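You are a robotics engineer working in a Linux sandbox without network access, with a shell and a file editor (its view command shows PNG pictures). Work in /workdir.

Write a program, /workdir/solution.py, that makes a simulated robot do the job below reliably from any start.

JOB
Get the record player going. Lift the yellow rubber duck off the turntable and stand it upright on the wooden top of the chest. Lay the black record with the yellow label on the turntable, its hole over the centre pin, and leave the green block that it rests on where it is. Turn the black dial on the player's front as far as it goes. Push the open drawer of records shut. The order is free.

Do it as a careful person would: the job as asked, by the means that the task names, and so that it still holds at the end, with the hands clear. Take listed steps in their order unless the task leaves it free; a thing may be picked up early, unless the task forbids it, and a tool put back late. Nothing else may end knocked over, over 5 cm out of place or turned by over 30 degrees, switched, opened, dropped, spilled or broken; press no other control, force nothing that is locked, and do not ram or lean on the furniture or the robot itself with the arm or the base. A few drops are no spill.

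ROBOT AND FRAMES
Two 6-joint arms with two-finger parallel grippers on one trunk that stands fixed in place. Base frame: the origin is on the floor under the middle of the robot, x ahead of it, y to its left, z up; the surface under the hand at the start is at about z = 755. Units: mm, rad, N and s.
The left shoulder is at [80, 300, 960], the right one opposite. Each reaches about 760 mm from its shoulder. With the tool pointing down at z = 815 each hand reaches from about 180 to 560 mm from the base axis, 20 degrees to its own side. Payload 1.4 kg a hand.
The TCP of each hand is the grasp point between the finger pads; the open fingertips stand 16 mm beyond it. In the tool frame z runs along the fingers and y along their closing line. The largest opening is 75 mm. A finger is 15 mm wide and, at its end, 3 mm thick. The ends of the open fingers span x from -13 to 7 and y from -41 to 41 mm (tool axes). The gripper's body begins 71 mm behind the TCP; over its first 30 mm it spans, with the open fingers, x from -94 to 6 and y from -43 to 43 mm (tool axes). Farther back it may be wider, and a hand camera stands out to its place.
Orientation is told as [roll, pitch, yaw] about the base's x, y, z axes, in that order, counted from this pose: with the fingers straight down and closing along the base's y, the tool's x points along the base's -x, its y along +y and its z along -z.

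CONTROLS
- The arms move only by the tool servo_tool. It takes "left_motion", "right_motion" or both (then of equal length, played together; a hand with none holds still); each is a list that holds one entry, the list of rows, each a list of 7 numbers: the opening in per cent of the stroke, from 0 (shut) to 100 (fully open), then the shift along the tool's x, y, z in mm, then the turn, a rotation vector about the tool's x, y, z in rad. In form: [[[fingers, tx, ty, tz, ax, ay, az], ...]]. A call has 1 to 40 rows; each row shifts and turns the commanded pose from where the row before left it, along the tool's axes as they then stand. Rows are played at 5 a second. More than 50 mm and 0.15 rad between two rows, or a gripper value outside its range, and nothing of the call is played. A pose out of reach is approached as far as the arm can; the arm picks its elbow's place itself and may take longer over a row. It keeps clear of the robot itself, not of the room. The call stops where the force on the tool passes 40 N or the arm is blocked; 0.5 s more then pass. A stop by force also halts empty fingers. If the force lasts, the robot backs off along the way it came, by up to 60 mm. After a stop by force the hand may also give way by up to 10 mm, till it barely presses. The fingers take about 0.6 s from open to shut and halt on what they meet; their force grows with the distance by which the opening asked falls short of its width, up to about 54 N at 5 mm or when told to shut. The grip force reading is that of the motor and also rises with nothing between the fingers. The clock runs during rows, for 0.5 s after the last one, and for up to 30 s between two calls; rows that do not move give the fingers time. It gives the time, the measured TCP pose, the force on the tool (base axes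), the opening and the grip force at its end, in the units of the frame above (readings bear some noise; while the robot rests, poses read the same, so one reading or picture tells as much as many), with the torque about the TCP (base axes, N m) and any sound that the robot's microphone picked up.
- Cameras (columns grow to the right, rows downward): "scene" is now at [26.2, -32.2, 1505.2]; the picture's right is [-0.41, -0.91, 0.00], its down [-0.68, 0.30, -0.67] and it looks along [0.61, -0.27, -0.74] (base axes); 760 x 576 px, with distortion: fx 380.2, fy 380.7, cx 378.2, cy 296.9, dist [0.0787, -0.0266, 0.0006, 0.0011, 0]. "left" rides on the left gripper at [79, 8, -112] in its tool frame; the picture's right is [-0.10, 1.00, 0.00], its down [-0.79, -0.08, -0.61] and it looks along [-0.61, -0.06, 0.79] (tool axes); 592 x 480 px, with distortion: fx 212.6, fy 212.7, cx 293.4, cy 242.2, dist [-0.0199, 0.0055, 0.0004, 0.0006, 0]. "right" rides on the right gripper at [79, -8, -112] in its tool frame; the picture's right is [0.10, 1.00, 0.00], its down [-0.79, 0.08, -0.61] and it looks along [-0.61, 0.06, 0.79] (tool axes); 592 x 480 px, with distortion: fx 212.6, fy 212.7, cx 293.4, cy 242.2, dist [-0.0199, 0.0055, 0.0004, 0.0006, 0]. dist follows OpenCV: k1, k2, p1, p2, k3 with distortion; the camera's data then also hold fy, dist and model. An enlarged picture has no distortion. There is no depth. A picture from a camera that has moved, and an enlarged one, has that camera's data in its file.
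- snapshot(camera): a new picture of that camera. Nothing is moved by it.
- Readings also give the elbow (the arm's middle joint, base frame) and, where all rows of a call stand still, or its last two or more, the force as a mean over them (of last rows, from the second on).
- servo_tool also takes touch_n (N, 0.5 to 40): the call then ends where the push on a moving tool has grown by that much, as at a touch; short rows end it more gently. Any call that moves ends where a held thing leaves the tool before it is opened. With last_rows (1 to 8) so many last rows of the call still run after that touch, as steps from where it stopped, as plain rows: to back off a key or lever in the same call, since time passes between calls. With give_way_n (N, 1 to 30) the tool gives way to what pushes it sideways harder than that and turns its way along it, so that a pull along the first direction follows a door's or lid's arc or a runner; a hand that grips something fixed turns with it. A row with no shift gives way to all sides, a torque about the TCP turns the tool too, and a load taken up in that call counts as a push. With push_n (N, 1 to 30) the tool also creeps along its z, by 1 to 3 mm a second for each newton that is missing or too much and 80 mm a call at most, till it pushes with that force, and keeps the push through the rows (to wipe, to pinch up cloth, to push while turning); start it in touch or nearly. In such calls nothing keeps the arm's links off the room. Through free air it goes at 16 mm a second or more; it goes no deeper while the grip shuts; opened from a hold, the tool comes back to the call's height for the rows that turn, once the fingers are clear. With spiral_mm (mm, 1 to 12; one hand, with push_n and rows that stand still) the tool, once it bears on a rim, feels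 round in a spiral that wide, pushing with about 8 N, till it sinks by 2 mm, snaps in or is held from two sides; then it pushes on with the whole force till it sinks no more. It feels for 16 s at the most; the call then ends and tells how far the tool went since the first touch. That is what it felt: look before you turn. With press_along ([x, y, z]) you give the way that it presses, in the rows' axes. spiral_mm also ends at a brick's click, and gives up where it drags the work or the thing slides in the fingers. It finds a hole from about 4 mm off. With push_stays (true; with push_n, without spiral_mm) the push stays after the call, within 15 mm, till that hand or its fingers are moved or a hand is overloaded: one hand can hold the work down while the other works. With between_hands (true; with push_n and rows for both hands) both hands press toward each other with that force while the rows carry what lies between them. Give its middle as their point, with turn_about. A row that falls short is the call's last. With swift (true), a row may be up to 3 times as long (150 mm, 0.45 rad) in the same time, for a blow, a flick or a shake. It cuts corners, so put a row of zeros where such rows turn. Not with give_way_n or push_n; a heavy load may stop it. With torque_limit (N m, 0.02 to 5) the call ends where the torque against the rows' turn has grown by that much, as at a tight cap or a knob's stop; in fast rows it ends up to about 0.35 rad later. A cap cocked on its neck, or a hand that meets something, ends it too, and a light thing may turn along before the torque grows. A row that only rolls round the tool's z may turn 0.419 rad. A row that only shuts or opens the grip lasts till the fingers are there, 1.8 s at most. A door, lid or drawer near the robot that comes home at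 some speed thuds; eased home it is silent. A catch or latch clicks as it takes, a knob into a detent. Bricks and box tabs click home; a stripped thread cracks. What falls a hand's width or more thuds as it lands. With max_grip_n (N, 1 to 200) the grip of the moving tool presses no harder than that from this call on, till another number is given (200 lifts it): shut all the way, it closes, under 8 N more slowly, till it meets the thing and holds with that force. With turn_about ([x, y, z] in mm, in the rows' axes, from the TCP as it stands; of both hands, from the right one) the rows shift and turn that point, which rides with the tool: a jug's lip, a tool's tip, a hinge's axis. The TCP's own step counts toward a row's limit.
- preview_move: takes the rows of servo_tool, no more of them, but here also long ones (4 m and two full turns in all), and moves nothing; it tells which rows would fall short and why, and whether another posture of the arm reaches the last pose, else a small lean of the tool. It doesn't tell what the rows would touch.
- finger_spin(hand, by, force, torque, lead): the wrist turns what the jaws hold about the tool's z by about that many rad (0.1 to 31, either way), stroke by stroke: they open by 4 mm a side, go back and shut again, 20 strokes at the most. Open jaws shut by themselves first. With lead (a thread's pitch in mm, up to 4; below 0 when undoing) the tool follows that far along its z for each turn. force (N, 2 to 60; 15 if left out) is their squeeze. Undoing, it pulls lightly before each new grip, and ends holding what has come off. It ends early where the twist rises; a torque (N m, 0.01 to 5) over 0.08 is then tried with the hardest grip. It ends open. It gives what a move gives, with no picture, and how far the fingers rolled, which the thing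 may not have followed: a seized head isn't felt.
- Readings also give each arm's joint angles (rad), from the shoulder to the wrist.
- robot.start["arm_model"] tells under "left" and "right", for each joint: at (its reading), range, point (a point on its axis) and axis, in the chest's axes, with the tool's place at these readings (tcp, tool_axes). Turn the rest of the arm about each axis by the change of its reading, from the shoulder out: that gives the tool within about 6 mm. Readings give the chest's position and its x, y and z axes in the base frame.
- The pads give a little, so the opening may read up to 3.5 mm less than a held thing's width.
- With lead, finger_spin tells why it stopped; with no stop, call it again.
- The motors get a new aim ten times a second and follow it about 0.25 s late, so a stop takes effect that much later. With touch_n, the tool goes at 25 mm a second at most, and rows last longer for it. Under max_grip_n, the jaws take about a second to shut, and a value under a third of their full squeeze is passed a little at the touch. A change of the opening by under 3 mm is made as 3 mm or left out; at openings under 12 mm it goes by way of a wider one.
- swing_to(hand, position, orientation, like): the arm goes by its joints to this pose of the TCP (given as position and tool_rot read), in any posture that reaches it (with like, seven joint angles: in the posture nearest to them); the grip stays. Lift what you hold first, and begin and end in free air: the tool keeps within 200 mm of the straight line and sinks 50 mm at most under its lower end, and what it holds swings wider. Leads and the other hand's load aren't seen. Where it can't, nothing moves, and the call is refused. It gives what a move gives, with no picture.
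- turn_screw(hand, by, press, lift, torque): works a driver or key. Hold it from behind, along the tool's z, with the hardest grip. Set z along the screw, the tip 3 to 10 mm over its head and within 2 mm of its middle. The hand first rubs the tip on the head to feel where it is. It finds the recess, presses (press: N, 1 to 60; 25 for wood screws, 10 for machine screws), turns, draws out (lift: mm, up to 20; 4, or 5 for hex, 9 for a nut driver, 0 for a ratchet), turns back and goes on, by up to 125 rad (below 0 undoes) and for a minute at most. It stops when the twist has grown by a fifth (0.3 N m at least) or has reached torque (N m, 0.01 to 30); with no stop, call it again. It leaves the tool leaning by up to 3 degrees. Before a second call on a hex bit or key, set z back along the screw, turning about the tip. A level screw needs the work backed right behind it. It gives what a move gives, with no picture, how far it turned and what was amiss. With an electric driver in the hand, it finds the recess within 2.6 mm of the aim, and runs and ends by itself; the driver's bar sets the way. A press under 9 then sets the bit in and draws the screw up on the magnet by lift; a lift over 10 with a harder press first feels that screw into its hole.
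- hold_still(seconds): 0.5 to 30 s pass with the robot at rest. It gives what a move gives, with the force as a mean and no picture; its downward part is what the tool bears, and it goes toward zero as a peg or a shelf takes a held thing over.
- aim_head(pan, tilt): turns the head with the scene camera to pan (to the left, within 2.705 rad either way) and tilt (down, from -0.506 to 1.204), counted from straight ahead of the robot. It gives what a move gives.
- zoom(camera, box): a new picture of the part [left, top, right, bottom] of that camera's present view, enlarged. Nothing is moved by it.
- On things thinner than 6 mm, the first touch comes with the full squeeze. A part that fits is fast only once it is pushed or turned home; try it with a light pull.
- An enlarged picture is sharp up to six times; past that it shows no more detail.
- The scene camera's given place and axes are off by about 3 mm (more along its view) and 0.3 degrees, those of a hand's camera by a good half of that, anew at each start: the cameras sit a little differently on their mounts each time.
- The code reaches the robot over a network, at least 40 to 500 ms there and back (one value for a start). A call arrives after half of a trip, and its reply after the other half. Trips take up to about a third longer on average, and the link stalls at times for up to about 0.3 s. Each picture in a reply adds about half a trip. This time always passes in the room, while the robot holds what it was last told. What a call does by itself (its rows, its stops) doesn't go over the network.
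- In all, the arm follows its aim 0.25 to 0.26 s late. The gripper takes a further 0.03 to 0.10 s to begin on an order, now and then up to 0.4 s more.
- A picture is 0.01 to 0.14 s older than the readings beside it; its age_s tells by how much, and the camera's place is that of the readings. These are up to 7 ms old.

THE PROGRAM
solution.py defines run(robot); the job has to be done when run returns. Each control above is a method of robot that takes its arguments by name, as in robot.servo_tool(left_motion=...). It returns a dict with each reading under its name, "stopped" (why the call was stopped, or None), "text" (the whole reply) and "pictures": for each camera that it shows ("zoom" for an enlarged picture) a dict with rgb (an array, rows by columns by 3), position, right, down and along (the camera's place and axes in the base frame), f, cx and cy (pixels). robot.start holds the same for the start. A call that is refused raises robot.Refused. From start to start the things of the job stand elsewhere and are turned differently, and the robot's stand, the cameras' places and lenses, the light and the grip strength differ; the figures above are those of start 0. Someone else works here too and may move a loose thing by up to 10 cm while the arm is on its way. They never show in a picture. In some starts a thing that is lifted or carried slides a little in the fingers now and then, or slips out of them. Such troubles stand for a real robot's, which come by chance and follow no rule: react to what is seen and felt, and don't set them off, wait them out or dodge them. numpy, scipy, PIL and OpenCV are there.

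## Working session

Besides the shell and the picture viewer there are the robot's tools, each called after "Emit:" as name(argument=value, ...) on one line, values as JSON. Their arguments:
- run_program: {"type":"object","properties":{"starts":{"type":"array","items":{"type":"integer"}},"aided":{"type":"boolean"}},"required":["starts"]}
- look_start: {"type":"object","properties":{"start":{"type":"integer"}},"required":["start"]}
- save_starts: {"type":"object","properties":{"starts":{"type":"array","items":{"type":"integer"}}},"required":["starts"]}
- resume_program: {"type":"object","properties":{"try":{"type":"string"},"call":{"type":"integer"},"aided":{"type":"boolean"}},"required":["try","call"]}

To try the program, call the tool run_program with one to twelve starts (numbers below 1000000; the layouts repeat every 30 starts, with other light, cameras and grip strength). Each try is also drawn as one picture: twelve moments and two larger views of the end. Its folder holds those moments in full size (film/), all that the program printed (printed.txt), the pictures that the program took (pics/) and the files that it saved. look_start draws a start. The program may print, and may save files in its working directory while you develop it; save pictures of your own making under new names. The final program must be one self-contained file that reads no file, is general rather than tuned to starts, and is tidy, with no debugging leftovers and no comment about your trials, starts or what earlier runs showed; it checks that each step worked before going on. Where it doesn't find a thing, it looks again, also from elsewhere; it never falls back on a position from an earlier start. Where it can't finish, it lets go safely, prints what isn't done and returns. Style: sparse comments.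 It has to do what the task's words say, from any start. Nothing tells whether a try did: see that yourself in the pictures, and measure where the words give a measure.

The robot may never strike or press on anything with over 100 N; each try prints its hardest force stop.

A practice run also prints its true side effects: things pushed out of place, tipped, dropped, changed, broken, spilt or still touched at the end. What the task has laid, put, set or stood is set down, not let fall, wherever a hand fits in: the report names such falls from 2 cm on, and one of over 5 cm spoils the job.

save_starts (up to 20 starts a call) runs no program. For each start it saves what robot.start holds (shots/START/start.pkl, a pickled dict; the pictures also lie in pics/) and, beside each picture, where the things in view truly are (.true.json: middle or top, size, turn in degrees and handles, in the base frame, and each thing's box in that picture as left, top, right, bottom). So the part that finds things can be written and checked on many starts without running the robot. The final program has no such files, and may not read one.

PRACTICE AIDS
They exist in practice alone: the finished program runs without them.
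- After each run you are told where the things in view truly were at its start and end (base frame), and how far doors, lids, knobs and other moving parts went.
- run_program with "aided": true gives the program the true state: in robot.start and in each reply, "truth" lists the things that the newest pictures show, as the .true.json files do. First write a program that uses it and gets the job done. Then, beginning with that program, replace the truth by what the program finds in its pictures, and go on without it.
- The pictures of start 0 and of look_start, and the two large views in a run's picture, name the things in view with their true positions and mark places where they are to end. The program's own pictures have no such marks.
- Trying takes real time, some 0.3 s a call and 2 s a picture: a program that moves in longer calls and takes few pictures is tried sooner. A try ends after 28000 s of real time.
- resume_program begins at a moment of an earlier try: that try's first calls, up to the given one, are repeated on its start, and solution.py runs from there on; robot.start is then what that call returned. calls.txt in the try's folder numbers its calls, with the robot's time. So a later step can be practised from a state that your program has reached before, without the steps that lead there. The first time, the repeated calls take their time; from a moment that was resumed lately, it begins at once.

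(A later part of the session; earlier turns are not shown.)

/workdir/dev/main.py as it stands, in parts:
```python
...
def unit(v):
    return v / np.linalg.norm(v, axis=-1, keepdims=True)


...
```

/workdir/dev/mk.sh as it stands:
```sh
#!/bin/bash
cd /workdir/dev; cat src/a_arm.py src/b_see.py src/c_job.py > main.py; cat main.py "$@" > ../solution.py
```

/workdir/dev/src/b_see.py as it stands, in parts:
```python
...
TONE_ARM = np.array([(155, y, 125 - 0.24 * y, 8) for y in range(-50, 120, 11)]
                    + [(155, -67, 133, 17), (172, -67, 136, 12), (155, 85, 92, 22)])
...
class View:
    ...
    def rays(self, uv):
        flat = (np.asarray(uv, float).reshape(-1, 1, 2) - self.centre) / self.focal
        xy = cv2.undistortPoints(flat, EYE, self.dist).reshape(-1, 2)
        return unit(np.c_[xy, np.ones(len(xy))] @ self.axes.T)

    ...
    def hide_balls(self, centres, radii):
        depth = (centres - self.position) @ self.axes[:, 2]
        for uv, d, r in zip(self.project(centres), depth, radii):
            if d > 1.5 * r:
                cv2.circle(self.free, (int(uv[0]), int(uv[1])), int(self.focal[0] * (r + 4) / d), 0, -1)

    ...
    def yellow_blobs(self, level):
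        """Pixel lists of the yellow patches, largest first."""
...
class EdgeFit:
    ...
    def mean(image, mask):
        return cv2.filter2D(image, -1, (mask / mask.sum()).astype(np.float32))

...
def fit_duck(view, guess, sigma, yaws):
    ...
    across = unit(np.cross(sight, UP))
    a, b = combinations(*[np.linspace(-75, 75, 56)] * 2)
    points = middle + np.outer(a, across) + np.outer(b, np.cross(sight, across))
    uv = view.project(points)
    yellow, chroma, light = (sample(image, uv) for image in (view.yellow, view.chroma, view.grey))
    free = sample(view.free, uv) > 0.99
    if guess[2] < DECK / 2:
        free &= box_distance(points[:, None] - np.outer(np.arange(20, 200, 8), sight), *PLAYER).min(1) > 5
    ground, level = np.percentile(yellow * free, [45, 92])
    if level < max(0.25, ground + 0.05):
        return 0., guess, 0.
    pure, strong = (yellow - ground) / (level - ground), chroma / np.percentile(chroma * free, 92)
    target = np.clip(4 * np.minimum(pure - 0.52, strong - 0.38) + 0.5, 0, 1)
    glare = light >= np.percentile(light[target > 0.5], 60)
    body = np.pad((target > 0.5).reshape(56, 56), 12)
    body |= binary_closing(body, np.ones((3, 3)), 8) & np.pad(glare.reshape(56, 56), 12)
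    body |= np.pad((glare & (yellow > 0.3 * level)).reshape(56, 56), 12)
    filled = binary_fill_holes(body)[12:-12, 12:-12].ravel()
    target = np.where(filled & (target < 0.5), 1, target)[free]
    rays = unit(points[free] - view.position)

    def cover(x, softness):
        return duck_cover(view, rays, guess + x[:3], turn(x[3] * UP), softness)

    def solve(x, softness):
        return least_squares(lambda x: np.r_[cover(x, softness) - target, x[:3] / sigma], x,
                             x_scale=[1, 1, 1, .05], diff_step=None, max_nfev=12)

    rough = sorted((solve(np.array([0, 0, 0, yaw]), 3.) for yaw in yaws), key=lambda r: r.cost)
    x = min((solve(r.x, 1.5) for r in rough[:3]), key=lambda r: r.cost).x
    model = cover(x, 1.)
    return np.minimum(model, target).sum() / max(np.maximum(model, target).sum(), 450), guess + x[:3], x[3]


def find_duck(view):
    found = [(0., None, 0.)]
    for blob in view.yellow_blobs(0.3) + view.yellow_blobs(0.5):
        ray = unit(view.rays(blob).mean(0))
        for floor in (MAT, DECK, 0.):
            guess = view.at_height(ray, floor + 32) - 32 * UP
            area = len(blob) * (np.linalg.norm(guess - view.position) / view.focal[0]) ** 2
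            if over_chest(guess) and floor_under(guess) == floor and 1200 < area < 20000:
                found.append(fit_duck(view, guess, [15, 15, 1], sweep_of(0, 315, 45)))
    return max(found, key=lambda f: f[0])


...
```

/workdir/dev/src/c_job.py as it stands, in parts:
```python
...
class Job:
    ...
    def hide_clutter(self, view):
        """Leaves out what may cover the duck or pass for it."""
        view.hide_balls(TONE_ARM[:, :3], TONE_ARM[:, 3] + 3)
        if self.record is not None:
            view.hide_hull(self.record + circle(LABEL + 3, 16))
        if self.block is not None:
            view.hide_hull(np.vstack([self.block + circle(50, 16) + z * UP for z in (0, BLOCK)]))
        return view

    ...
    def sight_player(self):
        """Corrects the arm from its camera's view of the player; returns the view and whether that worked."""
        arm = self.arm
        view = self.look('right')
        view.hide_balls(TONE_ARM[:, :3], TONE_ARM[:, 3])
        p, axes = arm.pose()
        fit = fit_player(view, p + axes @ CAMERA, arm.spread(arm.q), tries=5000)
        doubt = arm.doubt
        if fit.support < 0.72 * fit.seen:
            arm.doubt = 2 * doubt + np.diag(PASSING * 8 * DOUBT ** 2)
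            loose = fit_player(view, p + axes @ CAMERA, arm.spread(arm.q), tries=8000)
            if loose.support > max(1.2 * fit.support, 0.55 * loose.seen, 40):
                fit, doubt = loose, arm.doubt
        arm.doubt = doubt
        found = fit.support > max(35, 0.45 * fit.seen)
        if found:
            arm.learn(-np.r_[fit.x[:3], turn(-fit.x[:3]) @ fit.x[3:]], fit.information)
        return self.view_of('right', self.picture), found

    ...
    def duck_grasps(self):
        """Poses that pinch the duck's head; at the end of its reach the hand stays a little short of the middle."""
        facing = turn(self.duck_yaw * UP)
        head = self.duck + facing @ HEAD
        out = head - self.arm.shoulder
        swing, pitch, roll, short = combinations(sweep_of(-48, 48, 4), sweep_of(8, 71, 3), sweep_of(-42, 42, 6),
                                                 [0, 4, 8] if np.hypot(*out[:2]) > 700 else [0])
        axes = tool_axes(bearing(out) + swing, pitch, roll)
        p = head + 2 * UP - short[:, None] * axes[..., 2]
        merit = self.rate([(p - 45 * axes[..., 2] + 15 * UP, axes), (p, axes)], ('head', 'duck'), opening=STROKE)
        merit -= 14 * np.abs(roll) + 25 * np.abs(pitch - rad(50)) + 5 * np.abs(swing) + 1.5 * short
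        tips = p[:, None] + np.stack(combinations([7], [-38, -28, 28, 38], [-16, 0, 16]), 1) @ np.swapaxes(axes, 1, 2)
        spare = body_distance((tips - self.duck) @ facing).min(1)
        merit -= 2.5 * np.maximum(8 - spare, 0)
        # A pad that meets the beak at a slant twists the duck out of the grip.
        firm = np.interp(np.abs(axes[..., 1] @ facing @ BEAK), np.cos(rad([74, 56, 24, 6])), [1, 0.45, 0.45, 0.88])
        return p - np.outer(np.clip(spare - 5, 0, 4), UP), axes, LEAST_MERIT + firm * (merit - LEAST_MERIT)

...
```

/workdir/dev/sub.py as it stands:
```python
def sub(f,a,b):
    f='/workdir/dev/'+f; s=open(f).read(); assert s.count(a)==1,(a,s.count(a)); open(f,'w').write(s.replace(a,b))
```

```bash
cd /workdir/dev; sed -n 431,815p src/c_job.py
```

```text
    def sight_duck(self):
        """Tells whether the duck is still where it was."""
        view, before = self.hide_clutter(self.sight_player()[0]), self.duck
        overlap, place, yaw = fit_duck(view, before, [1, 1, 1], self.duck_yaw + rad([0, -40, 40, -80, 80]))
        if overlap < 0.75 or np.linalg.norm(place - before) > 12:
            overlap, place, yaw = find_duck(view)
        if overlap < 0.68:
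            raise Hitch('the duck is not where it was')
        self.duck, self.duck_yaw = place, yaw
        return np.linalg.norm(place - before) < 15

    def duck_spot(self):
        """A pose that stands the held duck on free wood, away from the record."""
        (foot, up), axes = self.hold, self.arm.pose()[1]
        axes = tilted(axes @ up).T @ axes
        x, y, swing, tip = combinations(np.arange(290, 590, 30), np.arange(-90, 181, 30),
                                        sweep_of(-120, 120, 10), rad([0, 4, 8, 12]))
        axes = turn(np.outer(swing, UP)) @ turn(np.outer(tip, unit(np.cross(UP, axes[:, 2])))) @ axes
        p = np.stack([x, y, 15 * np.sin(tip) - foot @ up], 1)
        merit = self.rate([(p, axes), (p - 50 * axes[..., 2] + 20 * UP, axes)], ('chest',), opening=60)
        merit -= 80 * tip + 4 * np.abs(swing) + 0.06 * np.hypot(x - 330, y - 140)
        if self.record is not None:
            merit -= 2 * np.maximum(185 - np.linalg.norm((p - self.record)[:, :2], axis=1), 0)
        i = self.best(merit, 'a free place for the duck')
        return p[i], axes[i]

    def pick_duck(self):
        arm = self.arm
        for _ in range(5):
            if self.duck is None or not (angle := self.helpful_turn()) or not self.wheel(angle):
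                break
            self.survey()
        if self.duck is None:
            raise Hitch('the duck is not in sight')
        arm.grip(STROKE)
        self.reach_for_duck()
        arm.grip(0, max_grip_n=20)
        if not LEAST_WIDTH['duck'] < arm.width < 60:
            raise Hitch('the fingers missed the duck')
        p, axes = arm.pose()
        parts = self.duck + DUCK[:, :3] @ turn(self.duck_yaw * UP).T
        arm.load = np.c_[(parts - p) @ axes, [30, 21, 20]]
        self.held, self.hold, self.duck = 'duck', ((self.duck - p) @ axes, UP @ axes), None
        self.platter_bare, self.duck_set_down = True, False
        arm.line(p + 35 * UP - 10 * axes[:, 2])

    def move_duck(self):
        arm = self.arm
        if not self.held:
            self.pick_duck()
        self.check_hold()
        p, axes = self.duck_spot()
        self.go(p + 40 * UP, axes, gap=22)
        self.check_hold()
        arm.line(p + 8 * UP, axes, step=8, within=4)
        arm.line(p - 5 * UP, axes, step=4)
        self.check_hold()
        self.held, self.duck, arm.load = None, p + axes @ self.hold[0], None
        self.duck_set_down = True
        arm.grip(66, rows=3)
        arm.line(p - 65 * axes[:, 2] + 25 * UP)

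    # ------------------------------------------------------------ the record

    def record_axes(self):
        return EYE if self.record_normal[2] > LEVEL else tilted(self.record_normal)

    def record_grasps(self, heading, pitch, roll, bias):
        """Poses that pinch the rim; bias is the angle from the fingers to the record's centre."""
        axes, lean = tool_axes(heading, pitch, roll), self.record_axes()
        inward = np.cos(bias)[:, None] * axes[..., 2] + np.sin(bias)[:, None] * axes[..., 0]
        tilt = np.arccos(np.abs(axes[:, 2, 1]))
        p = self.record + (np.outer(40 * np.tan(tilt), UP) - 74 * inward) @ lean.T
        outside, axes = p - 45 * unit(inward * FLAT) @ lean.T, lean @ axes
        merit = self.rate([(outside, axes), (p, axes), (p + 30 * UP, axes)], ('record',), opening=50)
        return p, outside, axes, merit - 90 * tilt - 600 * np.maximum(tilt - rad(11), 0)

    def record_rests(self, heading, pitch, roll, hold):
        """Poses that lean the record's far rim on the mat; hold is its centre in tool axes."""
        axes = tool_axes(heading, pitch, roll)
        tilt = np.arccos(np.abs(axes[:, 2, 1]))
        p = np.outer(MAT + 1 + RECORD * np.sin(tilt), UP) - (axes @ hold[..., None])[..., 0]
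        p[:, 2] = np.maximum(p[:, 2], MAT + 8)
        merit = self.rate([(p + 35 * UP, axes), (p, axes), (p + 45 * unit(p * FLAT), axes)],
                          ('turntable', 'player'), enough=12, opening=30, load=NO_LOAD)
        return p, axes, merit - 120 * tilt

    def plan_record(self):
        sides, biases = combinations([-np.pi / 2, np.pi / 2], sweep_of(-30, 60, 15))
        plans = []
        for side, bias in zip(sides, biases):
            heading, pitch, lean = combinations(sweep_of(20, 239, 3), sweep_of(2, 12.5, 1.5), rad([-4, 0, 4]))
            p, outside, axes, merit = self.record_grasps(heading, pitch, side + lean, bias + 0 * lean)
            rests = self.record_rests(heading, pitch, side + lean, 74 * np.array([np.sin(bias), 0, np.cos(bias)]))[2]
            i = merit.argmax()
            plans.append((merit[i] + rests.max() - 8 * abs(bias - 0.2), side, bias, heading[i], outside[i], axes[i]))
        return plans[self.best(np.array([plan[0] for plan in plans]), 'the record')][1:]

    def sight_record(self):
        """Tells whether the record is still where it was."""
        view, _ = self.sight_player()
        close, before = self.enlarge('right', view, self.record, 85), self.record
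        spread = variances(.02, .02, .001, 6, 6, 4) * (1 if self.record_normal[2] > LEVEL else 9)
        found = fit_label(close, before, spread, self.record_axes()[:, 2], tries=1000, blur=2.)
        for picture in (close, view):
            if found[0] < 0.75:
                found = max(found, find_label(picture, (None, before[2])), key=lambda f: f[0])
        if found[0] < 0.4:
            raise Hitch('the record is not where it was')
        _, self.record, self.record_normal = found
        return np.linalg.norm(self.record - before) < 20

    def pick_record(self):
        arm = self.arm
        for _ in range(4):
            side, bias, heading, outside, axes = self.plan_record()
            arm.grip(STROKE)
            self.go(outside + 45 * self.record_axes()[:, 2], axes)
            if self.sight_record():
                break
        else:
            raise Hitch('the record does not stay in its place')
        swing, pitch, lean, shift = combinations(sweep_of(-15, 15, 1.5), sweep_of(2, 13, 1),
                                                 sweep_of(-4, 4, 2), rad([-8, 0, 8]))
        choice = np.array([heading + swing, pitch, side + lean, bias + shift])
        merit = self.record_grasps(*choice)[3] - 20 * np.abs(swing) - 20 * np.abs(shift)
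        choice = choice[:, [self.best(merit, 'the record')]]
        p, outside, axes, _ = (part[0] for part in self.record_grasps(*choice))
        normal = self.record_axes()[:, 2]
        gap = 127 * np.tan(np.arccos(abs(normal @ axes[:, 1]))) + 13
        arm.grip(np.clip(2 * gap, 40, STROKE))
        sink = max(gap - STROKE / 2, 0) * normal
        rise = np.clip(35 + (self.record - outside - axes @ CAMERA) @ normal, 12, 45)
        arm.line(outside + rise * normal, axes)
        if not self.sight_record():
            raise Hitch('the record is not where it was')
        p, outside, axes, _ = (part[0] for part in self.record_grasps(*choice))
        arm.line(outside - sink, axes, step=8, within=3)
        arm.line(p - sink, axes, step=8, within=2.5)
        hold = (self.record - arm.pose()[0]) @ arm.pose()[1] * [1, 0, 1]
        arm.grip(0, rows=6, max_grip_n=200)
        arm.load = np.c_[hold + circle(RECORD - 2, 16)[:, [0, 2, 1]], np.full(16, 4)]
        self.held, self.hold, self.record = 'record', hold, None
        self.check_hold()
        arm.line(p + 30 * UP, step=8)
        arm.line(p + 70 * UP)

    def show_record(self, p, axes):
        """Carries the record to where the head camera sees its label, as near to this pose as can be."""
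        x, y, z, swing = combinations(np.arange(0, 361, 30), np.arange(-60, 91, 30), [0, 40, 80],
                                      sweep_of(-45, 75, 15))
        centre = p + axes @ self.hold + np.stack([x, y, z], 1)
        turned = turn(np.outer(swing, UP)) @ axes
        places = centre - turned @ self.hold
        q = self.arm.solve(places, turned)[0]
        seen = np.clip(self.sight_gaps(q, centre[:, None] + circle(LABEL, 8)), -10, 10).sum(1)
        detour = np.linalg.norm(q - self.arm.solve(p, axes)[0], axis=1)
        i = self.best(self.rate([(places, turned)]) + 0.6 * (seen - 80) - 15 * detour, 'the turntable')
        self.go(places[i], turned[i], gap=25)

    def sight_hold(self):
        """Corrects the held record's centre, in tool axes, by the head camera."""
        self.check_hold()
        self.sight_player()
        p, axes = self.arm.pose()
        guess, normal = p + axes @ self.hold, axes[:, 1] * np.sign(axes[2, 1])
        view = self.enlarge('scene', self.look('scene'), guess, 90)
        share, centre, _ = fit_label(view, guess, variances(.02, .02, .001, 10, 10, 1), normal)
        if share > 0.35:
            self.hold = (centre - p) @ axes

    def place_record(self):
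        arm = self.arm
        side = np.pi / 2 * np.sign(arm.pose()[1][2, 1])
        heading, pitch, lean = combinations(sweep_of(20, 238, 2), sweep_of(2, 13, 1), sweep_of(-4, 4, 2))
        p, axes, merit = self.record_rests(heading, pitch, side + lean, self.hold)
        i = self.best(merit, 'the turntable')
        self.show_record(p[i] + 50 * UP, axes[i])
        self.sight_hold()
        p, axes, merit = self.record_rests(heading, pitch, side + lean, self.hold)
        i = self.best(merit - 30 * np.abs(heading - heading[i]), 'the turntable')
        self.go(p[i] + 50 * UP, axes[i], gap=25)
        arm.line(p[i] + 20 * UP, axes[i], within=3)
        self.sight_hold()
        p, axes, _ = (part[0] for part in self.record_rests(heading[[i]], pitch[[i]], side + lean[[i]], self.hold))
        arm.line(p + 10 * UP, axes, step=5, within=2)
        arm.line(p, axes, step=4, within=3)
        p, axes = arm.pose()
        self.held, arm.load = None, None
        arm.grip(np.clip(2 * (p[2] + 16 * axes[2, 2] - MAT - 5), 14, 44), rows=6)
        away = -unit(axes @ self.hold * FLAT)
        arm.line(p + 45 * away, axes, step=6)
        self.record = (MAT + 1) * UP
        arm.line(p + 55 * away + 40 * UP, axes)

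    def lay_record(self):
        if not self.held:
            if self.record is None:
                raise Hitch('the record is not in sight')
            self.pick_record()
        self.place_record()

    def seat_record(self):
        """Slides a record that rides on the pin home. Only a pull in line with the pin leaves the platter still."""
        offset = self.record * FLAT
        if np.linalg.norm(offset) < 3:
            offset = 3 * unit(self.arm.shoulder * FLAT)
        radii = np.add.outer([-75, -60, -45, 35, 50, 65], (1 - STROKE_PARTS) * (np.linalg.norm(offset) + 5))
        if not self.rub(radii[..., None] * unit(offset) + MAT * UP, least=0):
            self.wheel((bearing(self.arm.shoulder) - bearing(offset) + np.pi / 2) % np.pi - np.pi / 2)

    # ------------------------------------------------------------ the drawer and the dial

    def shut_drawer(self):
        arm = self.arm
        x, z, swing, pitch, dip, roll = combinations([70., 100., 130., 160.], [-130., -85.], sweep_of(-30, 45, 15),
                                                     sweep_of(10, 50, 5), rad([0, 12, 24]), sweep_of(-180, 150, 30))

        def poses(out, dip):
            axes = tool_axes(np.pi / 2 + swing, pitch + dip, roll)
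            return np.stack([x, 0 * x + DRAWER_FRONT - out, z], 1) - 16 * axes[..., 2], axes

        gap, first, last = self.drawer, poses(self.drawer + 28, dip), poses(0, 0)
        merit = self.rate([first, poses(gap, 0.7 * dip)], ('drawer',), opening=0)
        self.drawer = 0.
        merit += self.rate([poses(12, 0), last], ('drawer', 'chest'), 40, opening=0)
        self.drawer = gap
        i = self.best(merit - 20 * np.abs(swing) - 10 * pitch - 25 * dip - 0.05 * x, 'the drawer')
        shut, axes = last[0][i], last[1][i]
        arm.grip(0, max_grip_n=20)
        self.go(first[0][i], first[1][i])
        stopped = arm.line(shut - 12 * BACK, axes, step=7, may_stop=True)
        left = []
        while not stopped and len(left) < 26 and arm.force[1] > -34:
            off = shut - arm.pose()[0]
            left.append(off[1])
            if left[-1] < -18 or len(left) > 3 and left[-1] < 8 and left[-4] - left[-1] < 4:
                break
            shift = np.clip(0.5 * off[1], 5, 14) * BACK + 0.2 * off * [1, 0, 1]
            stopped = arm.urge(shift, step=np.clip(off[1] / 12, 1.5, 4))
        self.drawer = 10 + max(shut[1] - arm.pose()[0][1], 0)
        arm.line(shut - (35 + self.drawer) * BACK + 15 * UP, axes, may_stop=True)

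    def sight_dial(self):
        angle = dial_angle(self.enlarge('right', self.sight_player()[0], DIAL, 40))
        self.dial = self.dial if angle is None else angle
        return self.dial_turned()

    def turn_dial(self):
        """One stroke: all the way and a little past the stop, or part of it where the wrist has no room."""
        arm = self.arm
        need, tilts = DIAL_STOP + rad(16) - self.dial, sweep_of(-60, 60, 7.5)
        sweep, roll, first, last = combinations(sorted({need, min(need, rad(42))}),
                                                self.dial + sweep_of(-180, 170, 10), tilts, tilts)

        def poses(done, back=0., i=slice(None)):
            tilt = first[i] + done * (last[i] - first[i])
            axes = turn(np.multiply.outer(roll[i] + done * sweep[i], BACK)) @ tool_axes(np.pi / 2, tilt, 0)
            return DIAL + (5 - back) * BACK - axes @ [-1, 0, 9], axes

        def merits():
            stages = [poses(0, 45)] + [poses(done) for done in np.linspace(0, 1, 5)] + [poses(1, 35)]
            merit = self.rate(stages, ('dial', 'player'), 18, opening=40) - 30 * (need - sweep)
            merit -= 25 * np.abs(last - first) + 15 * (first ** 2 + last ** 2)
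            return merit - 14 * np.abs(np.sin(roll - roll[0]))

        i = self.best(merits(), 'the dial')
        arm.grip(46)
        self.go(*poses(0, 50, i))
        self.sight_player()
        i = self.best(merits() - 30 * angle_between(poses(0, 0, i)[1], poses(0)[1]), 'the dial')
        arm.line(*poses(0, 32, i), within=3)
        if self.sight_dial():
            return
        arm.line(*poses(0, 24, i), step=6, within=2)
        arm.line(*poses(0, 2, i), step=6, within=3)
        arm.urge(4 * BACK)
        arm.grip(0, max_grip_n=25)
        if arm.width < 4:
            raise Hitch('the fingers missed the dial')
        arm.heard = ''
        arm.trace(*poses(np.linspace(0.05, 1, 20), -3, i), step=12, may_stop=True)
        self.dial_home |= 'click' in arm.heard or need < rad(24)
        self.dial = DIAL_STOP if self.dial_home else self.dial + sweep[i] / 2
        arm.grip(44, rows=3)
        arm.line(*poses(1, 40, i), step=8)
        self.sight_dial()

    # ------------------------------------------------------------ the whole

    def drawer_shut(self):
        return self.drawer <= 4

    def duck_placed(self):
        return self.duck_set_down and self.duck is not None and floor_under(self.duck) == 0

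    def record_seated(self):
        return self.record is not None and np.hypot(*self.record[:2]) < 3.5 and self.record_normal[2] > np.cos(rad(2.5))

    def record_astray(self):
        on_mat = self.record is not None and floor_under(self.record) == MAT and self.record[2] < MAT + 22
        return on_mat and not self.record_seated()

    def dial_turned(self):
        return self.dial_home and self.dial > DIAL_STOP - rad(15)

    def open_steps(self):
        steps = [(self.shut_drawer, self.drawer_shut, 'the drawer is not shut'),
                 (self.move_duck, self.duck_placed, 'the duck is not stood on the chest'),
                 (self.lay_record, self.record_seated, 'the record is not on the pin'),
                 (self.turn_dial, self.dial_turned, 'the dial is not at its stop')]
        return {step: complaint for step, done, complaint in steps if not done()}

    def next_step(self, tries):
        """The record needs a bare platter, and the dial, which sets it spinning, comes last."""
        if self.held:
            steps = [self.move_duck if self.held == 'duck' else self.lay_record]
        else:
            steps = list(self.open_steps())
        barred = [] if self.platter_bare else [self.lay_record, self.turn_dial]
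        if self.record_astray():
            steps = [self.seat_record if step == self.lay_record else step for step in steps if step not in barred]
            barred = [self.turn_dial]
        return next((step for step in steps if tries[step] < TRIES and step not in barred), None)

    def recover(self):
        arm = self.arm
        with suppress(Hitch):
            self.check_hold()
        with suppress(Hitch):
            if not self.held and arm.opening == 0 and arm.width > 0.5:
                arm.grip(min(arm.width + 25, STROKE), rows=3)
            self.back_off()

    def let_go(self):
        """Lowers what the hand still holds onto whatever is under it, and draws the hand away."""
        arm = self.arm
        p, axes = arm.pose()
        middle = p + axes @ arm.load[:, :3].mean(0)
        p = p + (np.clip(middle, (-60, -90, 0), (580, 160, 0)) - middle) * FLAT
        arm.line(p, step=8, may_stop=True)
        depths = np.arange(0., 400., 3.)
        gaps = self.clearance(allowed(arm.solve(p - np.outer(depths, UP), axes)[0]))
        p = p - depths[np.argmax(gaps < 1)] * UP
        arm.line(p, step=5, may_stop=True)
        self.held, arm.load = None, None
        arm.grip(min(arm.width + 25, STROKE), rows=6)
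        arm.line(p - 60 * axes[:, 2], step=8, may_stop=True)

    def attempt(self, action):
        try:
            action()
            return True
        except (Hitch, self.robot.Refused, ValueError, IndexError, cv2.error) as hitch:
            print(f'Hitch: {hitch}.')
            q = self.arm.q
            self.recover()
            self.snags += [q] if isinstance(hitch, Snag) else []
            return False

    def work(self):
        self.attempt(self.survey)
        if not any(self.attempt(self.calibrate) for _ in range(2)):
            return
        tries = Counter()
        while step := self.next_step(tries):
            tries[step] += 1
            self.attempt(step)
            if self.held and tries[step] == TRIES:
                self.attempt(self.let_go)
            if not self.held and not self.attempt(self.survey):
                self.attempt(self.survey)


def run(robot):
    job = Job(robot)
    try:
        job.locate_player()
    except (Hitch, robot.Refused) as hitch:
        print(f'Stopped: {hitch}.')
    else:
        job.work()
    complaints = job.open_steps().values()
    print('Not done: ' + '; '.join(complaints) + '.' if complaints else 'Done.')
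```

```bash
cd /workdir/dev; cat sub.py; cat q20.py; cat q16.py; cat hook.py
```

```text
def sub(f,a,b):
    f='/workdir/dev/'+f; s=open(f).read(); assert s.count(a)==1,(a,s.count(a)); open(f,'w').write(s.replace(a,b))
from fake import *
for n in allss[int(sys.argv[1])::2]:
    T=truth(n); o,Rp=fit_frame(T); r=Fake(n); j=Job(r); P=r.start['pictures']['scene']
    sup,org,ax=find_player(j.view_of('scene',P))
    for a in (j.arm,j.spare): a.origin,a.frame=org,ax
    v=j.view_of('scene',P); duck=(np.array(T['rubber duck']['centre'])-o)@Rp-[0,0,37.5]
    deck=np.median(sample(v.yellow,v.project(LANDMARKS[:9]*[.9,.9,1]))); dk=np.percentile(sample(v.yellow,v.project(duck+circle(15,16)+35*UP)),60)
    vis=sample(v.free,v.project(duck+circle(35,16)+35*UP)).mean(); lv=sample(v.free,v.project([340,-60,61]+circle(44,16))).mean()
    lab=np.percentile(sample(v.yellow,v.project([340,-60,61]+circle(36,16))),70)
    l=find_label(v,(BLOCK+1,MAT+1,1)); g=drawer_gap(v); j.record=np.array([340,-60,61.]); f=find_duck(j.hide_clutter(v))
    print(n,'sup %.0f err %.0f'%(sup,np.linalg.norm(org-o)),'deck %.2f duck %.2f vis %.1f ov %.2f e %.0f'%(deck,dk,vis,f[0],np.linalg.norm(f[1]-duck) if f[0] else -1),'lab %.2f vis %.1f sh %.2f'%(lab,lv,l[0]),'gap',g and round(g))
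from q4 import *
def show(j):
    p,A,m=j.duck_grasps(); i=m.argmax(); F=turn(j.duck_yaw*UP); h=(j.duck+F@HEAD-p[i])@A[i]
    return 'm%.0f th%.0f ap%.0f pit%.0f el%.0f h%s'%(m[i],d(np.arccos(abs(A[i][:,1]@F[:,0]))),abs(d(bearing(A[i][:,2]@F))),d(np.arcsin(-A[i][2,2])),d(np.arcsin(A[i][2,1])),h[[0,2]].round())
for n in ss[int(sys.argv[1])::2]:
    j=setup(n); j.drawer=0.; o=[show(j)]; a=j.helpful_turn()
    if a: j.ride(a); o+=['turn %.0f'%d(a),show(j)]
    print(n,*o)

# ---- dev only
import pickle as _pk, time as _time, sys as _sys
np.set_printoptions(precision=1,suppress=True,linewidth=220)
_LOG=[]; _J=[]; _TF=[]; _TR={}
_d=np.degrees
_LAY={('music chest top','top'):(230,58,0),('record player','centre'):(40,0,42.4),('tone arm pivot','centre'):(155,85,99),('record player dial','centre'):(145,-145.7,40),('turntable','top'):(0,0,84),('cards drawer','handles'):(446,-180.6,-124.2)}
def _truth(out):
    if 'truth' not in out: return ''
    T={}
    for t in out['truth']: T.setdefault(t['name'],{}).update(t)
    if not _TF:
        K=[(v,np.ravel(T[n][k])) for (n,k),v in _LAY.items() if k in T.get(n,{})]
        if len(K)<3: return ''
        A=np.array([k[0] for k in K]);B=np.array([k[1] for k in K]); a=A-A.mean(0); b=B-B.mean(0)
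        R=turn(UP*np.arctan2((a[:,0]*b[:,1]-a[:,1]*b[:,0]).sum(),(a[:,:2]*b[:,:2]).sum())); _TF.extend([B.mean(0)-R@A.mean(0),R])
    s=''
    for n,t in T.items():
        if n in('rubber duck','valse record','block of soap'): v='%s y%.0f t%s'%(np.round((t['centre']-_TF[0])@_TF[1]).astype(int),(t['yaw']-_d(np.arctan2(_TF[1][1,0],_TF[1][0,0]))+180)%360-180,t['tilt'])
        elif n in('records drawer','record player dial','tone arm pivot','tone arm'): v='%.0f'%t['now']
        else: continue
        if _TR.get(n)!=v: _TR[n]=v; s+=' TRUE %s %s'%(n.split()[-1],v)
    return s
def _pack(out):
    o=dict(out)
    if o.get('pictures'): o['pictures']={k:dict(p,rgb=cv2.imencode('.png',p['rgb'])[1]) for k,p in o['pictures'].items()}
    return o
class _Spy:
    def __init__(s,r): s.r=r; s.start=r.start; s.Refused=r.Refused; s.n=0; print(_truth(r.start))
    def __getattr__(s,k):
        def f(**kw):
            out=getattr(s.r,k)(**kw); s.n+=1
            fr=_sys._getframe(1); names=[]
            while fr and len(names)<7: names.append(fr.f_code.co_name); fr=fr.f_back
            tag='<'.join(n for n in names if n not in ('send','g','run','_run','follow','trace','<module>','look','enlarge','_run_code','work'))
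            a=_J[0].arm
            _LOG.append((k,kw,_pack(out),tag,dict(origin=a.origin,frame=a.frame,error=a.error,doubt=a.doubt,load=a.load,**{n:getattr(_J[0],n) for n in('duck','duck_yaw','record','block','drawer')},eye=_J[0].eye_fit and (_J[0].eye_fit.x,_J[0].eye_fit.pivot))))
            if k=='servo_tool' and 'right_motion' in kw:
                old=a.reply; a.reply=out; p,R=a.pose(); q=a.q; a.reply=old
                print('  #%d t%.0f'%(s.n,out['time_s']),tag[:30],len(kw['right_motion'][0]),'p',p,'F',np.round(np.array(out['right_contact_force'])@a.frame).astype(int),'T',np.round(np.array(out['right_torque'])@a.frame*100).astype(int),'w',out['right_width'],round(out['right_grasp_force']),'q',np.round(q*100).astype(int),out['stopped'] or '',[l for l in out['text'].split('\n') if 'sound' in l.lower() or 'short' in l or 'heard' in l] or '')
            elif k in('snapshot','zoom'): print('  #%d'%s.n,k,kw['camera'],tag[:30],_truth(out))
            return out
        return f
def _wrap(owner,name,show):
    f=getattr(owner,name,None) if not isinstance(owner,dict) else owner.get(name)
    if f is None: return
    def g(*a,**k):
        t=_time.process_time(); r=f(*a,**k); t=_time.process_time()-t; s=show(a,r)
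        if s or t>1: print(name,s,'[%.1fs]'%t if t>1 else '')
        return r
    if isinstance(owner,dict): owner[name]=g
    else: setattr(owner,name,g)
def _ax(R): return 'az %.0f pitch %.0f yz %.1f'%(_d(np.arctan2(R[1,2],R[0,2])),_d(np.arcsin(-R[2,2])),_d(np.arcsin(R[2,1])))
_G=globals()
_wrap(_G,'find_label',lambda a,r:'%.2f %s n %s'%(r[0],r[1],_d(r[2][:2])))
_wrap(_G,'fit_label',lambda a,r:'%.2f %s n %s'%(r[0],r[1],_d(r[2][:2])) if len(a)>3 else '')
_wrap(_G,'find_duck',lambda a,r:'%.2f %s %.0f'%(r[0],r[1],_d(r[2])))
_wrap(_G,'fit_duck',lambda a,r:'%.2f %s %.0f'%(r[0],r[1],_d(r[2])) if a[2][0]!=15 else '')
_wrap(_G,'drawer_gap',lambda a,r:str(r))
_wrap(_G,'dial_angle',lambda a,r:str(r and _d(r)))
_wrap(Arm,'learn',lambda a,r:'%s %s'%(np.round(a[0].error[:15]*1e3).astype(int),a[0].error[15:]))
_wrap(Job,'survey',lambda a,r:'duck %s %.0f record %s n %s drawer %.1f'%(a[0].duck,_d(a[0].duck_yaw),a[0].record,_d(a[0].record_normal[:2]),a[0].drawer))
_wrap(Job,'sight_duck',lambda a,r:'' if r else 'MOVED')
_wrap(Job,'sight_record',lambda a,r:'' if r else 'MOVED')
_wrap(Job,'sight_hold',lambda a,r:str(a[0].hold))
_wrap(Job,'helpful_turn',lambda a,r:'%.0f'%_d(r))
_wrap(Arm,'anchor',lambda a,r:str(np.round((a[0].q-a[0].aim)*1e3)))

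_wrap(Job,'duck_spot',lambda a,r:'%s %s'%(r[0],_ax(r[1])))
_wrap(Job,'plan_record',lambda a,r:'side %.0f bias %.0f %s'%(_d(r[0]),_d(r[1]),_ax(r[4])))
_wrap(Job,'go',lambda a,r:'%s %s'%(a[1],_ax(a[2])))
_wrap(Job,'route',lambda a,r:'')
_wrap(_G,'fit_player',lambda a,f:'' if len(a)>3 else '%.0f/%d %s %s strain %.0f'%(f.support,f.seen,_d(f.x[:3]),f.x[3:],f.strain(f.x)))
_b=Job.best
Job.best=staticmethod(lambda m,w:(print('best',w,'%.0f'%m.max()),_b(m,w))[1])
_i=Job.__init__
def _init(s,r): _i(s,r); _J.append(s)
Job.__init__=_init
_run=run
def run(robot):
    import contextlib
    with open('dev.txt','w') as f, contextlib.redirect_stdout(f):
        try: _run(_Spy(robot))
        finally: _pk.dump((robot.start,_LOG),open('log.pkl','wb'))
    print(''.join(l for l in open('dev.txt') if 'MOVED' in l or l[0].isupper())[:600])
```

```bash
cd /workdir/dev; cp -r src src_v6; cat > e1.py <<'EOF'
from sub import sub
B='src/b_see.py'; C='src/c_job.py'
sub(B,"""    body |= np.pad((glare & (yellow > 0.3 * level)).reshape(56, 56), 12)
""","")
sub(B,"np.percentile(yellow * free, [45, 92])","np.percentile(yellow * free, [45, 95])")
sub(B,"np.percentile(chroma * free, 92)","np.percentile(chroma * free, 95)")
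sub(B,".sum(), 450)",".sum(), 330)")
sub(B,"    for blob in view.yellow_blobs(0.3) + view.yellow_blobs(0.5):\n        ray = unit(view.rays(blob).mean(0))","    for blob in view.yellow_blobs(0.22) + view.yellow_blobs(0.33) + view.yellow_blobs(0.5):\n        ray = unit(view.rays(blob).mean(0))")
sub(C,"view.hide_balls(TONE_ARM[:, :3], TONE_ARM[:, 3] + 3)","view.hide_balls(TONE_ARM[:, :3], TONE_ARM[:, 3])")
sub(C,"[1, 0.45, 0.45, 0.88]","[1, 0.45, 0.45, 0.68]")
EOF
python e1.py; ./mk.sh; head -20 fake.py; (python q20.py 0 > /tmp/a.txt 2>&1 &  python q20.py 1 > /tmp/b.txt 2>&1; wait); cat /tmp/a.txt /tmp/b.txt | sort -k13 -n | head -24;  cat /tmp/a.txt /tmp/b.txt | sort -k15 -n | tail -8
```

```text
from truth import *; import time,sys
exec(open('main.py').read())
np.set_printoptions(precision=1,suppress=True,linewidth=200); d=np.degrees
class Fake:
    class Refused(Exception): pass
    def __init__(s,n):
        s.start=start(n); s.r=dict(s.start); s.rows=0; s.job=None; s.worst={}
        s.c={h:forward(SIDE[h],np.array(s.r[h+'_joint angles'])[[0,1,3,4,5,6]])[:2] for h in SIDE}; s.hold=0
    def servo_tool(s,left_motion=None,right_motion=None,**kw):
        h='left' if left_motion else 'right'; rows=(left_motion or right_motion)[0]; p,R=s.c[h]; s.r=dict(s.r)
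        assert 1<=len(rows)<=40
        for r in rows:
            r=np.array(r); assert np.linalg.norm(r[1:4])<=50 and np.linalg.norm(r[4:])<=.15,r
            p=p+R@r[1:4]; R=R@turn(r[4:]); s.rows+=1
            if s.job and h=='right':
                C,Rr,T=s.job.arm.balls(inverse(-1,p,R)[0],opening=max(r[0]*.75,s.hold))
                for k,dd in s.job.distances(C).items(): s.worst[k]=min(s.worst.get(k,99),(dd-Rr+1000*(T&(k in('chest','drawer','player','turntable','dial','head','duck','record','block')))).min())
        s.c[h]=p,R; q,sl=inverse(SIDE[h],p,R)
        s.r[h+'_joint angles']=np.insert(q,2,0); w=r[0]*.75
        s.r[h+'_width']=max(w,{20:40,200:1,40:9}.get(kw.get('max_grip_n'),0) if kw.get('max_grip_n') else (s.hold if w==0 else 0)); s.hold=s.r[h+'_width'] if w==0 else 0
1028 sup 200 err 7 deck 0.07 duck 0.06 vis 0.0 ov 0.00 e -1 lab 0.01 vis 0.4 sh 0.00 gap 69
22 sup 309 err 3 deck 0.15 duck 0.31 vis 1.0 ov 0.83 e 2 lab 0.48 vis 0.6 sh 0.52 gap 70
1011 sup 268 err 11 deck 0.10 duck 0.72 vis 1.0 ov 0.86 e 4 lab 0.62 vis 0.0 sh 0.25 gap 71
15 sup 260 err 10 deck 0.13 duck 0.56 vis 1.0 ov 0.86 e 1 lab 0.00 vis 0.0 sh 0.39 gap 70
21 sup 245 err 13 deck 0.07 duck 0.80 vis 1.0 ov 0.86 e 5 lab 0.36 vis 0.0 sh 0.24 gap 73
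1041 sup 255 err 12 deck 0.09 duck 0.54 vis 1.0 ov 0.87 e 4 lab 0.52 vis 0.0 sh 0.24 gap 72
1049 sup 261 err 9 deck 0.11 duck 0.58 vis 1.0 ov 0.87 e 1 lab 0.00 vis 0.0 sh 0.36 gap 70
20 sup 250 err 12 deck 0.13 duck 0.59 vis 1.0 ov 0.87 e 2 lab 0.22 vis 0.6 sh 0.36 gap 72
25 sup 226 err 18 deck 0.02 duck 0.56 vis 1.0 ov 0.87 e 6 lab 0.48 vis 0.6 sh 0.45 gap 73
1002 sup 283 err 6 deck 0.10 duck 0.61 vis 1.0 ov 0.88 e 1 lab 0.47 vis 0.5 sh 0.45 gap 70
1007 sup 309 err 4 deck 0.08 duck 0.59 vis 1.0 ov 0.88 e 1 lab 0.61 vis 0.7 sh 0.73 gap 70
1032 sup 277 err 9 deck 0.10 duck 0.68 vis 1.0 ov 0.88 e 1 lab 0.44 vis 0.5 sh 0.42 gap 70
1037 sup 306 err 7 deck 0.04 duck 0.56 vis 1.0 ov 0.88 e 2 lab 0.33 vis 0.8 sh 0.66 gap 70
1056 sup 308 err 7 deck 0.09 duck 0.57 vis 1.0 ov 0.88 e 1 lab 0.46 vis 0.8 sh 0.77 gap 69
1065 sup 260 err 4 deck 0.10 duck 0.81 vis 1.0 ov 0.88 e 1 lab 0.00 vis 0.0 sh 0.40 gap 70
1005 sup 262 err 7 deck 0.09 duck 0.59 vis 1.0 ov 0.89 e 1 lab 0.00 vis 0.0 sh 0.40 gap 70
1012 sup 288 err 11 deck 0.11 duck 0.62 vis 1.0 ov 0.89 e 2 lab 0.37 vis 0.6 sh 0.53 gap 70
1015 sup 252 err 12 deck 0.11 duck 0.53 vis 1.0 ov 0.89 e 5 lab 0.42 vis 0.7 sh 0.38 gap 72
1019 sup 247 err 8 deck 0.05 duck 0.52 vis 1.0 ov 0.89 e 1 lab 0.00 vis 0.0 sh 0.38 gap 70
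1045 sup 281 err 10 deck 0.11 duck 0.62 vis 1.0 ov 0.89 e 1 lab 0.34 vis 0.6 sh 0.40 gap 71
1059 sup 263 err 6 deck 0.08 duck 0.79 vis 1.0 ov 0.89 e 2 lab 0.49 vis 0.7 sh 0.36 gap 70
1067 sup 310 err 3 deck 0.11 duck 0.67 vis 1.0 ov 0.89 e 1 lab 0.41 vis 0.8 sh 0.72 gap 70
1072 sup 261 err 7 deck 0.16 duck 0.58 vis 1.0 ov 0.89 e 5 lab 0.39 vis 0.6 sh 0.56 gap 71
12 sup 238 err 9 deck 0.15 duck 0.55 vis 1.0 ov 0.89 e 3 lab 0.56 vis 0.5 sh 0.47 gap 72
9 sup 258 err 4 deck 0.08 duck 0.66 vis 1.0 ov 0.90 e 4 lab 0.34 vis 0.7 sh 0.46 gap 72
1015 sup 252 err 12 deck 0.11 duck 0.53 vis 1.0 ov 0.89 e 5 lab 0.42 vis 0.7 sh 0.38 gap 72
1072 sup 261 err 7 deck 0.16 duck 0.58 vis 1.0 ov 0.89 e 5 lab 0.39 vis 0.6 sh 0.56 gap 71
1081 sup 207 err 13 deck 0.10 duck 0.47 vis 0.7 ov 0.95 e 5 lab 0.00 vis 0.1 sh 0.00 gap 69
1082 sup 249 err 6 deck 0.13 duck 0.63 vis 1.0 ov 0.92 e 5 lab 0.00 vis 0.0 sh 0.46 gap 72
21 sup 245 err 13 deck 0.07 duck 0.80 vis 1.0 ov 0.86 e 5 lab 0.36 vis 0.0 sh 0.24 gap 73
7 sup 303 err 7 deck 0.11 duck 0.53 vis 1.0 ov 0.91 e 5 lab 0.44 vis 0.8 sh 0.74 gap 70
25 sup 226 err 18 deck 0.02 duck 0.56 vis 1.0 ov 0.87 e 6 lab 0.48 vis 0.6 sh 0.45 gap 73
```

```bash
cd /workdir/dev; (python q16.py 0 > /tmp/a.txt 2>&1 &  python q16.py 1 > /tmp/b.txt 2>&1; wait); cat /tmp/a.txt /tmp/b.txt | sort -n
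```

```text
0 m-56 th6 ap86 pit14 el6 h[2. 8.] turn -80 m-3 th88 ap0 pit20 el6 h[-2. -1.]
1 m1 th90 ap7 pit20 el17 h[-1. -0.]
2 m8 th74 ap154 pit50 el-8 h[1. 2.]
3 m-21 th15 ap106 pit17 el-6 h[-1. -0.]
4 m-21 th62 ap152 pit17 el0 h[0. 0.] turn -20 m21 th77 ap169 pit23 el6 h[-1. -0.]
5 m17 th76 ap24 pit29 el16 h[-2. -1.]
6 m-17 th11 ap101 pit17 el-6 h[-1. -0.] turn 60 m17 th86 ap176 pit29 el-0 h[-0. -0.]
7 m10 th76 ap168 pit23 el-6 h[-1. -0.]
8 m-21 th20 ap112 pit26 el-11 h[-1. -1.] turn -80 m15 th77 ap13 pit23 el0 h[-2. -1.]
9 m-inf th79 ap8 pit8 el-41 h[1. 0.] turn -160 m14 th78 ap171 pit29 el-5 h[-0. -0.]
10 m-2 th14 ap98 pit41 el-13 h[-1. -1.] turn 40 m23 th75 ap169 pit38 el-5 h[-0. -0.]
11 m2 th80 ap6 pit41 el-5 h[-1. -1.] turn -40 m19 th88 ap4 pit32 el10 h[-2. -1.]
12 m-25 th18 ap90 pit20 el17 h[-2. -1.] turn -80 m14 th88 ap178 pit29 el0 h[-1. -0.]
13 m-38 th50 ap144 pit20 el22 h[-1.  8.] turn 120 m15 th76 ap16 pit23 el6 h[-2. -1.]
14 m14 th76 ap169 pit23 el6 h[-1. -0.]
15 m2 th76 ap45 pit53 el-21 h[1. 2.] turn -40 m30 th75 ap19 pit50 el-4 h[-1. -2.]
16 m15 th81 ap14 pit23 el11 h[-2. -1.]
17 m-43 th50 ap38 pit17 el6 h[-1.  8.]
18 m4 th74 ap44 pit68 el11 h[1. 2.]
20 m-22 th45 ap45 pit26 el0 h[-1. -1.] turn -40 m19 th85 ap5 pit23 el0 h[-2. -1.]
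21 m34 th80 ap10 pit50 el0 h[-1. -1.]
22 m-13 th72 ap162 pit20 el0 h[-0. -0.]
23 m-17 th69 ap154 pit23 el11 h[2. 1.] turn 40 m12 th86 ap176 pit23 el0 h[-1. -1.]
24 m-12 th90 ap14 pit32 el-20 h[2. 1.] turn 100 m22 th74 ap168 pit35 el-5 h[-0. -0.]
25 m13 th78 ap168 pit23 el0 h[-0. -0.]
26 m-4 th12 ap90 pit29 el-10 h[-1. -1.] turn 60 m24 th75 ap169 pit38 el-5 h[-0. -0.]
27 m35 th87 ap3 pit50 el-0 h[-1. -2.]
28 m-7 th83 ap13 pit17 el17 h[-2. -1.]
29 m27 th90 ap180 pit50 el0 h[0. 0.]
```

```bash
cd /workdir/dev; cat q17.py; python q17.py 3 17 22 28 0 2>&1 | cut -c1-260
```

```text
from q4 import *
for n in (17,0,28,1):
    j=setup(n); o=[]
    for a in sweep_of(-120,120,10):
        with j.platter_turned(a): o.append(max(j.duck_grasps()[2].max(),-99))
    print(n,np.array(o).round().astype(int))
17 [-99 -99 -99 -99 -99 -99 -99 -99 -94 -72 -48 -46 -43 -42 -41 -34 -32 -36 -42 -46 -47 -53 -53 -61 -72]
0 [-26 -15 -10  -4  -3  -4 -16 -36 -38 -39 -40 -48 -56 -61 -73 -77 -81 -99 -99 -99 -99 -99 -99 -99 -99]
28 [-25 -19 -16 -14 -11 -15 -28 -26 -22 -14  -5  -1  -7 -17 -25 -43 -72 -82 -84 -86 -92 -97 -85 -78 -75]
1 [-23 -25 -17 -12 -10 -10 -18 -28 -17 -10  -2   3   1  -3  -7 -25 -42 -50 -62 -70 -75 -83 -99 -99 -99]
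```

```bash
cd /workdir/dev; sed -i 's/for n in (17,0,28,1)/for n in map(int,sys.argv[1:])/; s/sweep_of(-120,120,10)/sweep_of(-180,160,20)/' q17.py; python q17.py 3 22 18 2 2>&1 | cut -c1-260; ./mk.sh hook.py; cat q15.py
```

```text
3 [-99 -99 -99 -99 -99 -76 -38 -35 -19 -21 -21 -11 -11 -21 -48 -60 -99 -99]
22 [-99 -99 -35  -7   1 -25 -11 -10 -17 -13   0 -10 -39 -47 -72 -99 -99 -99]
18 [22  4 24 28 30 29 29 27 15  4 24 31 33 34 35 34 33 31]
2 [22  1 22 27 29 31 30 28 26  8  9 29 32 34 34 32 33 31]
from lg import *
import os
O=[]
for r in sorted(glob.glob('/workdir/runs/01[2-9]_*')+glob.glob('/workdir/runs/02*_*')):
    if not os.path.exists(r+'/log.pkl'): continue
    try: st,L=load(r.split('/')[-1])
    except Exception as e: continue
    for n,l in enumerate(L):
        if l[0]=='servo_tool' and 'grip' in l[3][:10] and 'duck' in l[3] and 35<l[2]['right_width']<50 and l[2]['right_grasp_force']>5:
            j=job_at(st,L,n+1); p,A=j.arm.pose(); F=turn(j.duck_yaw*UP)
            h=(j.duck+F@HEAD-p)@A; y=A[:,1]@F; y*=np.sign(y[0]); z=A[:,2]@F
            ws=[]; slip=''
            for m in L[n:]:
                if m[0]!='servo_tool': continue
                if m[2]['stopped']: slip='SLIP'; break
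                if max(r_[0] for r_ in m[1]['right_motion'][0])>0: break
                ws.append(m[2]['right_width'])
            O.append((abs(d(bearing(y))),d(np.arcsin(y[2])),abs(d(bearing(z))),ws[0],ws[-1],d(np.arcsin(-z[2])),r.split('/')[-1],slip))
for o in sorted(O): print('close az %3.0f el %3.0f approach %3.0f w %.1f>%.1f pitch %.0f %s %s'%o)
```

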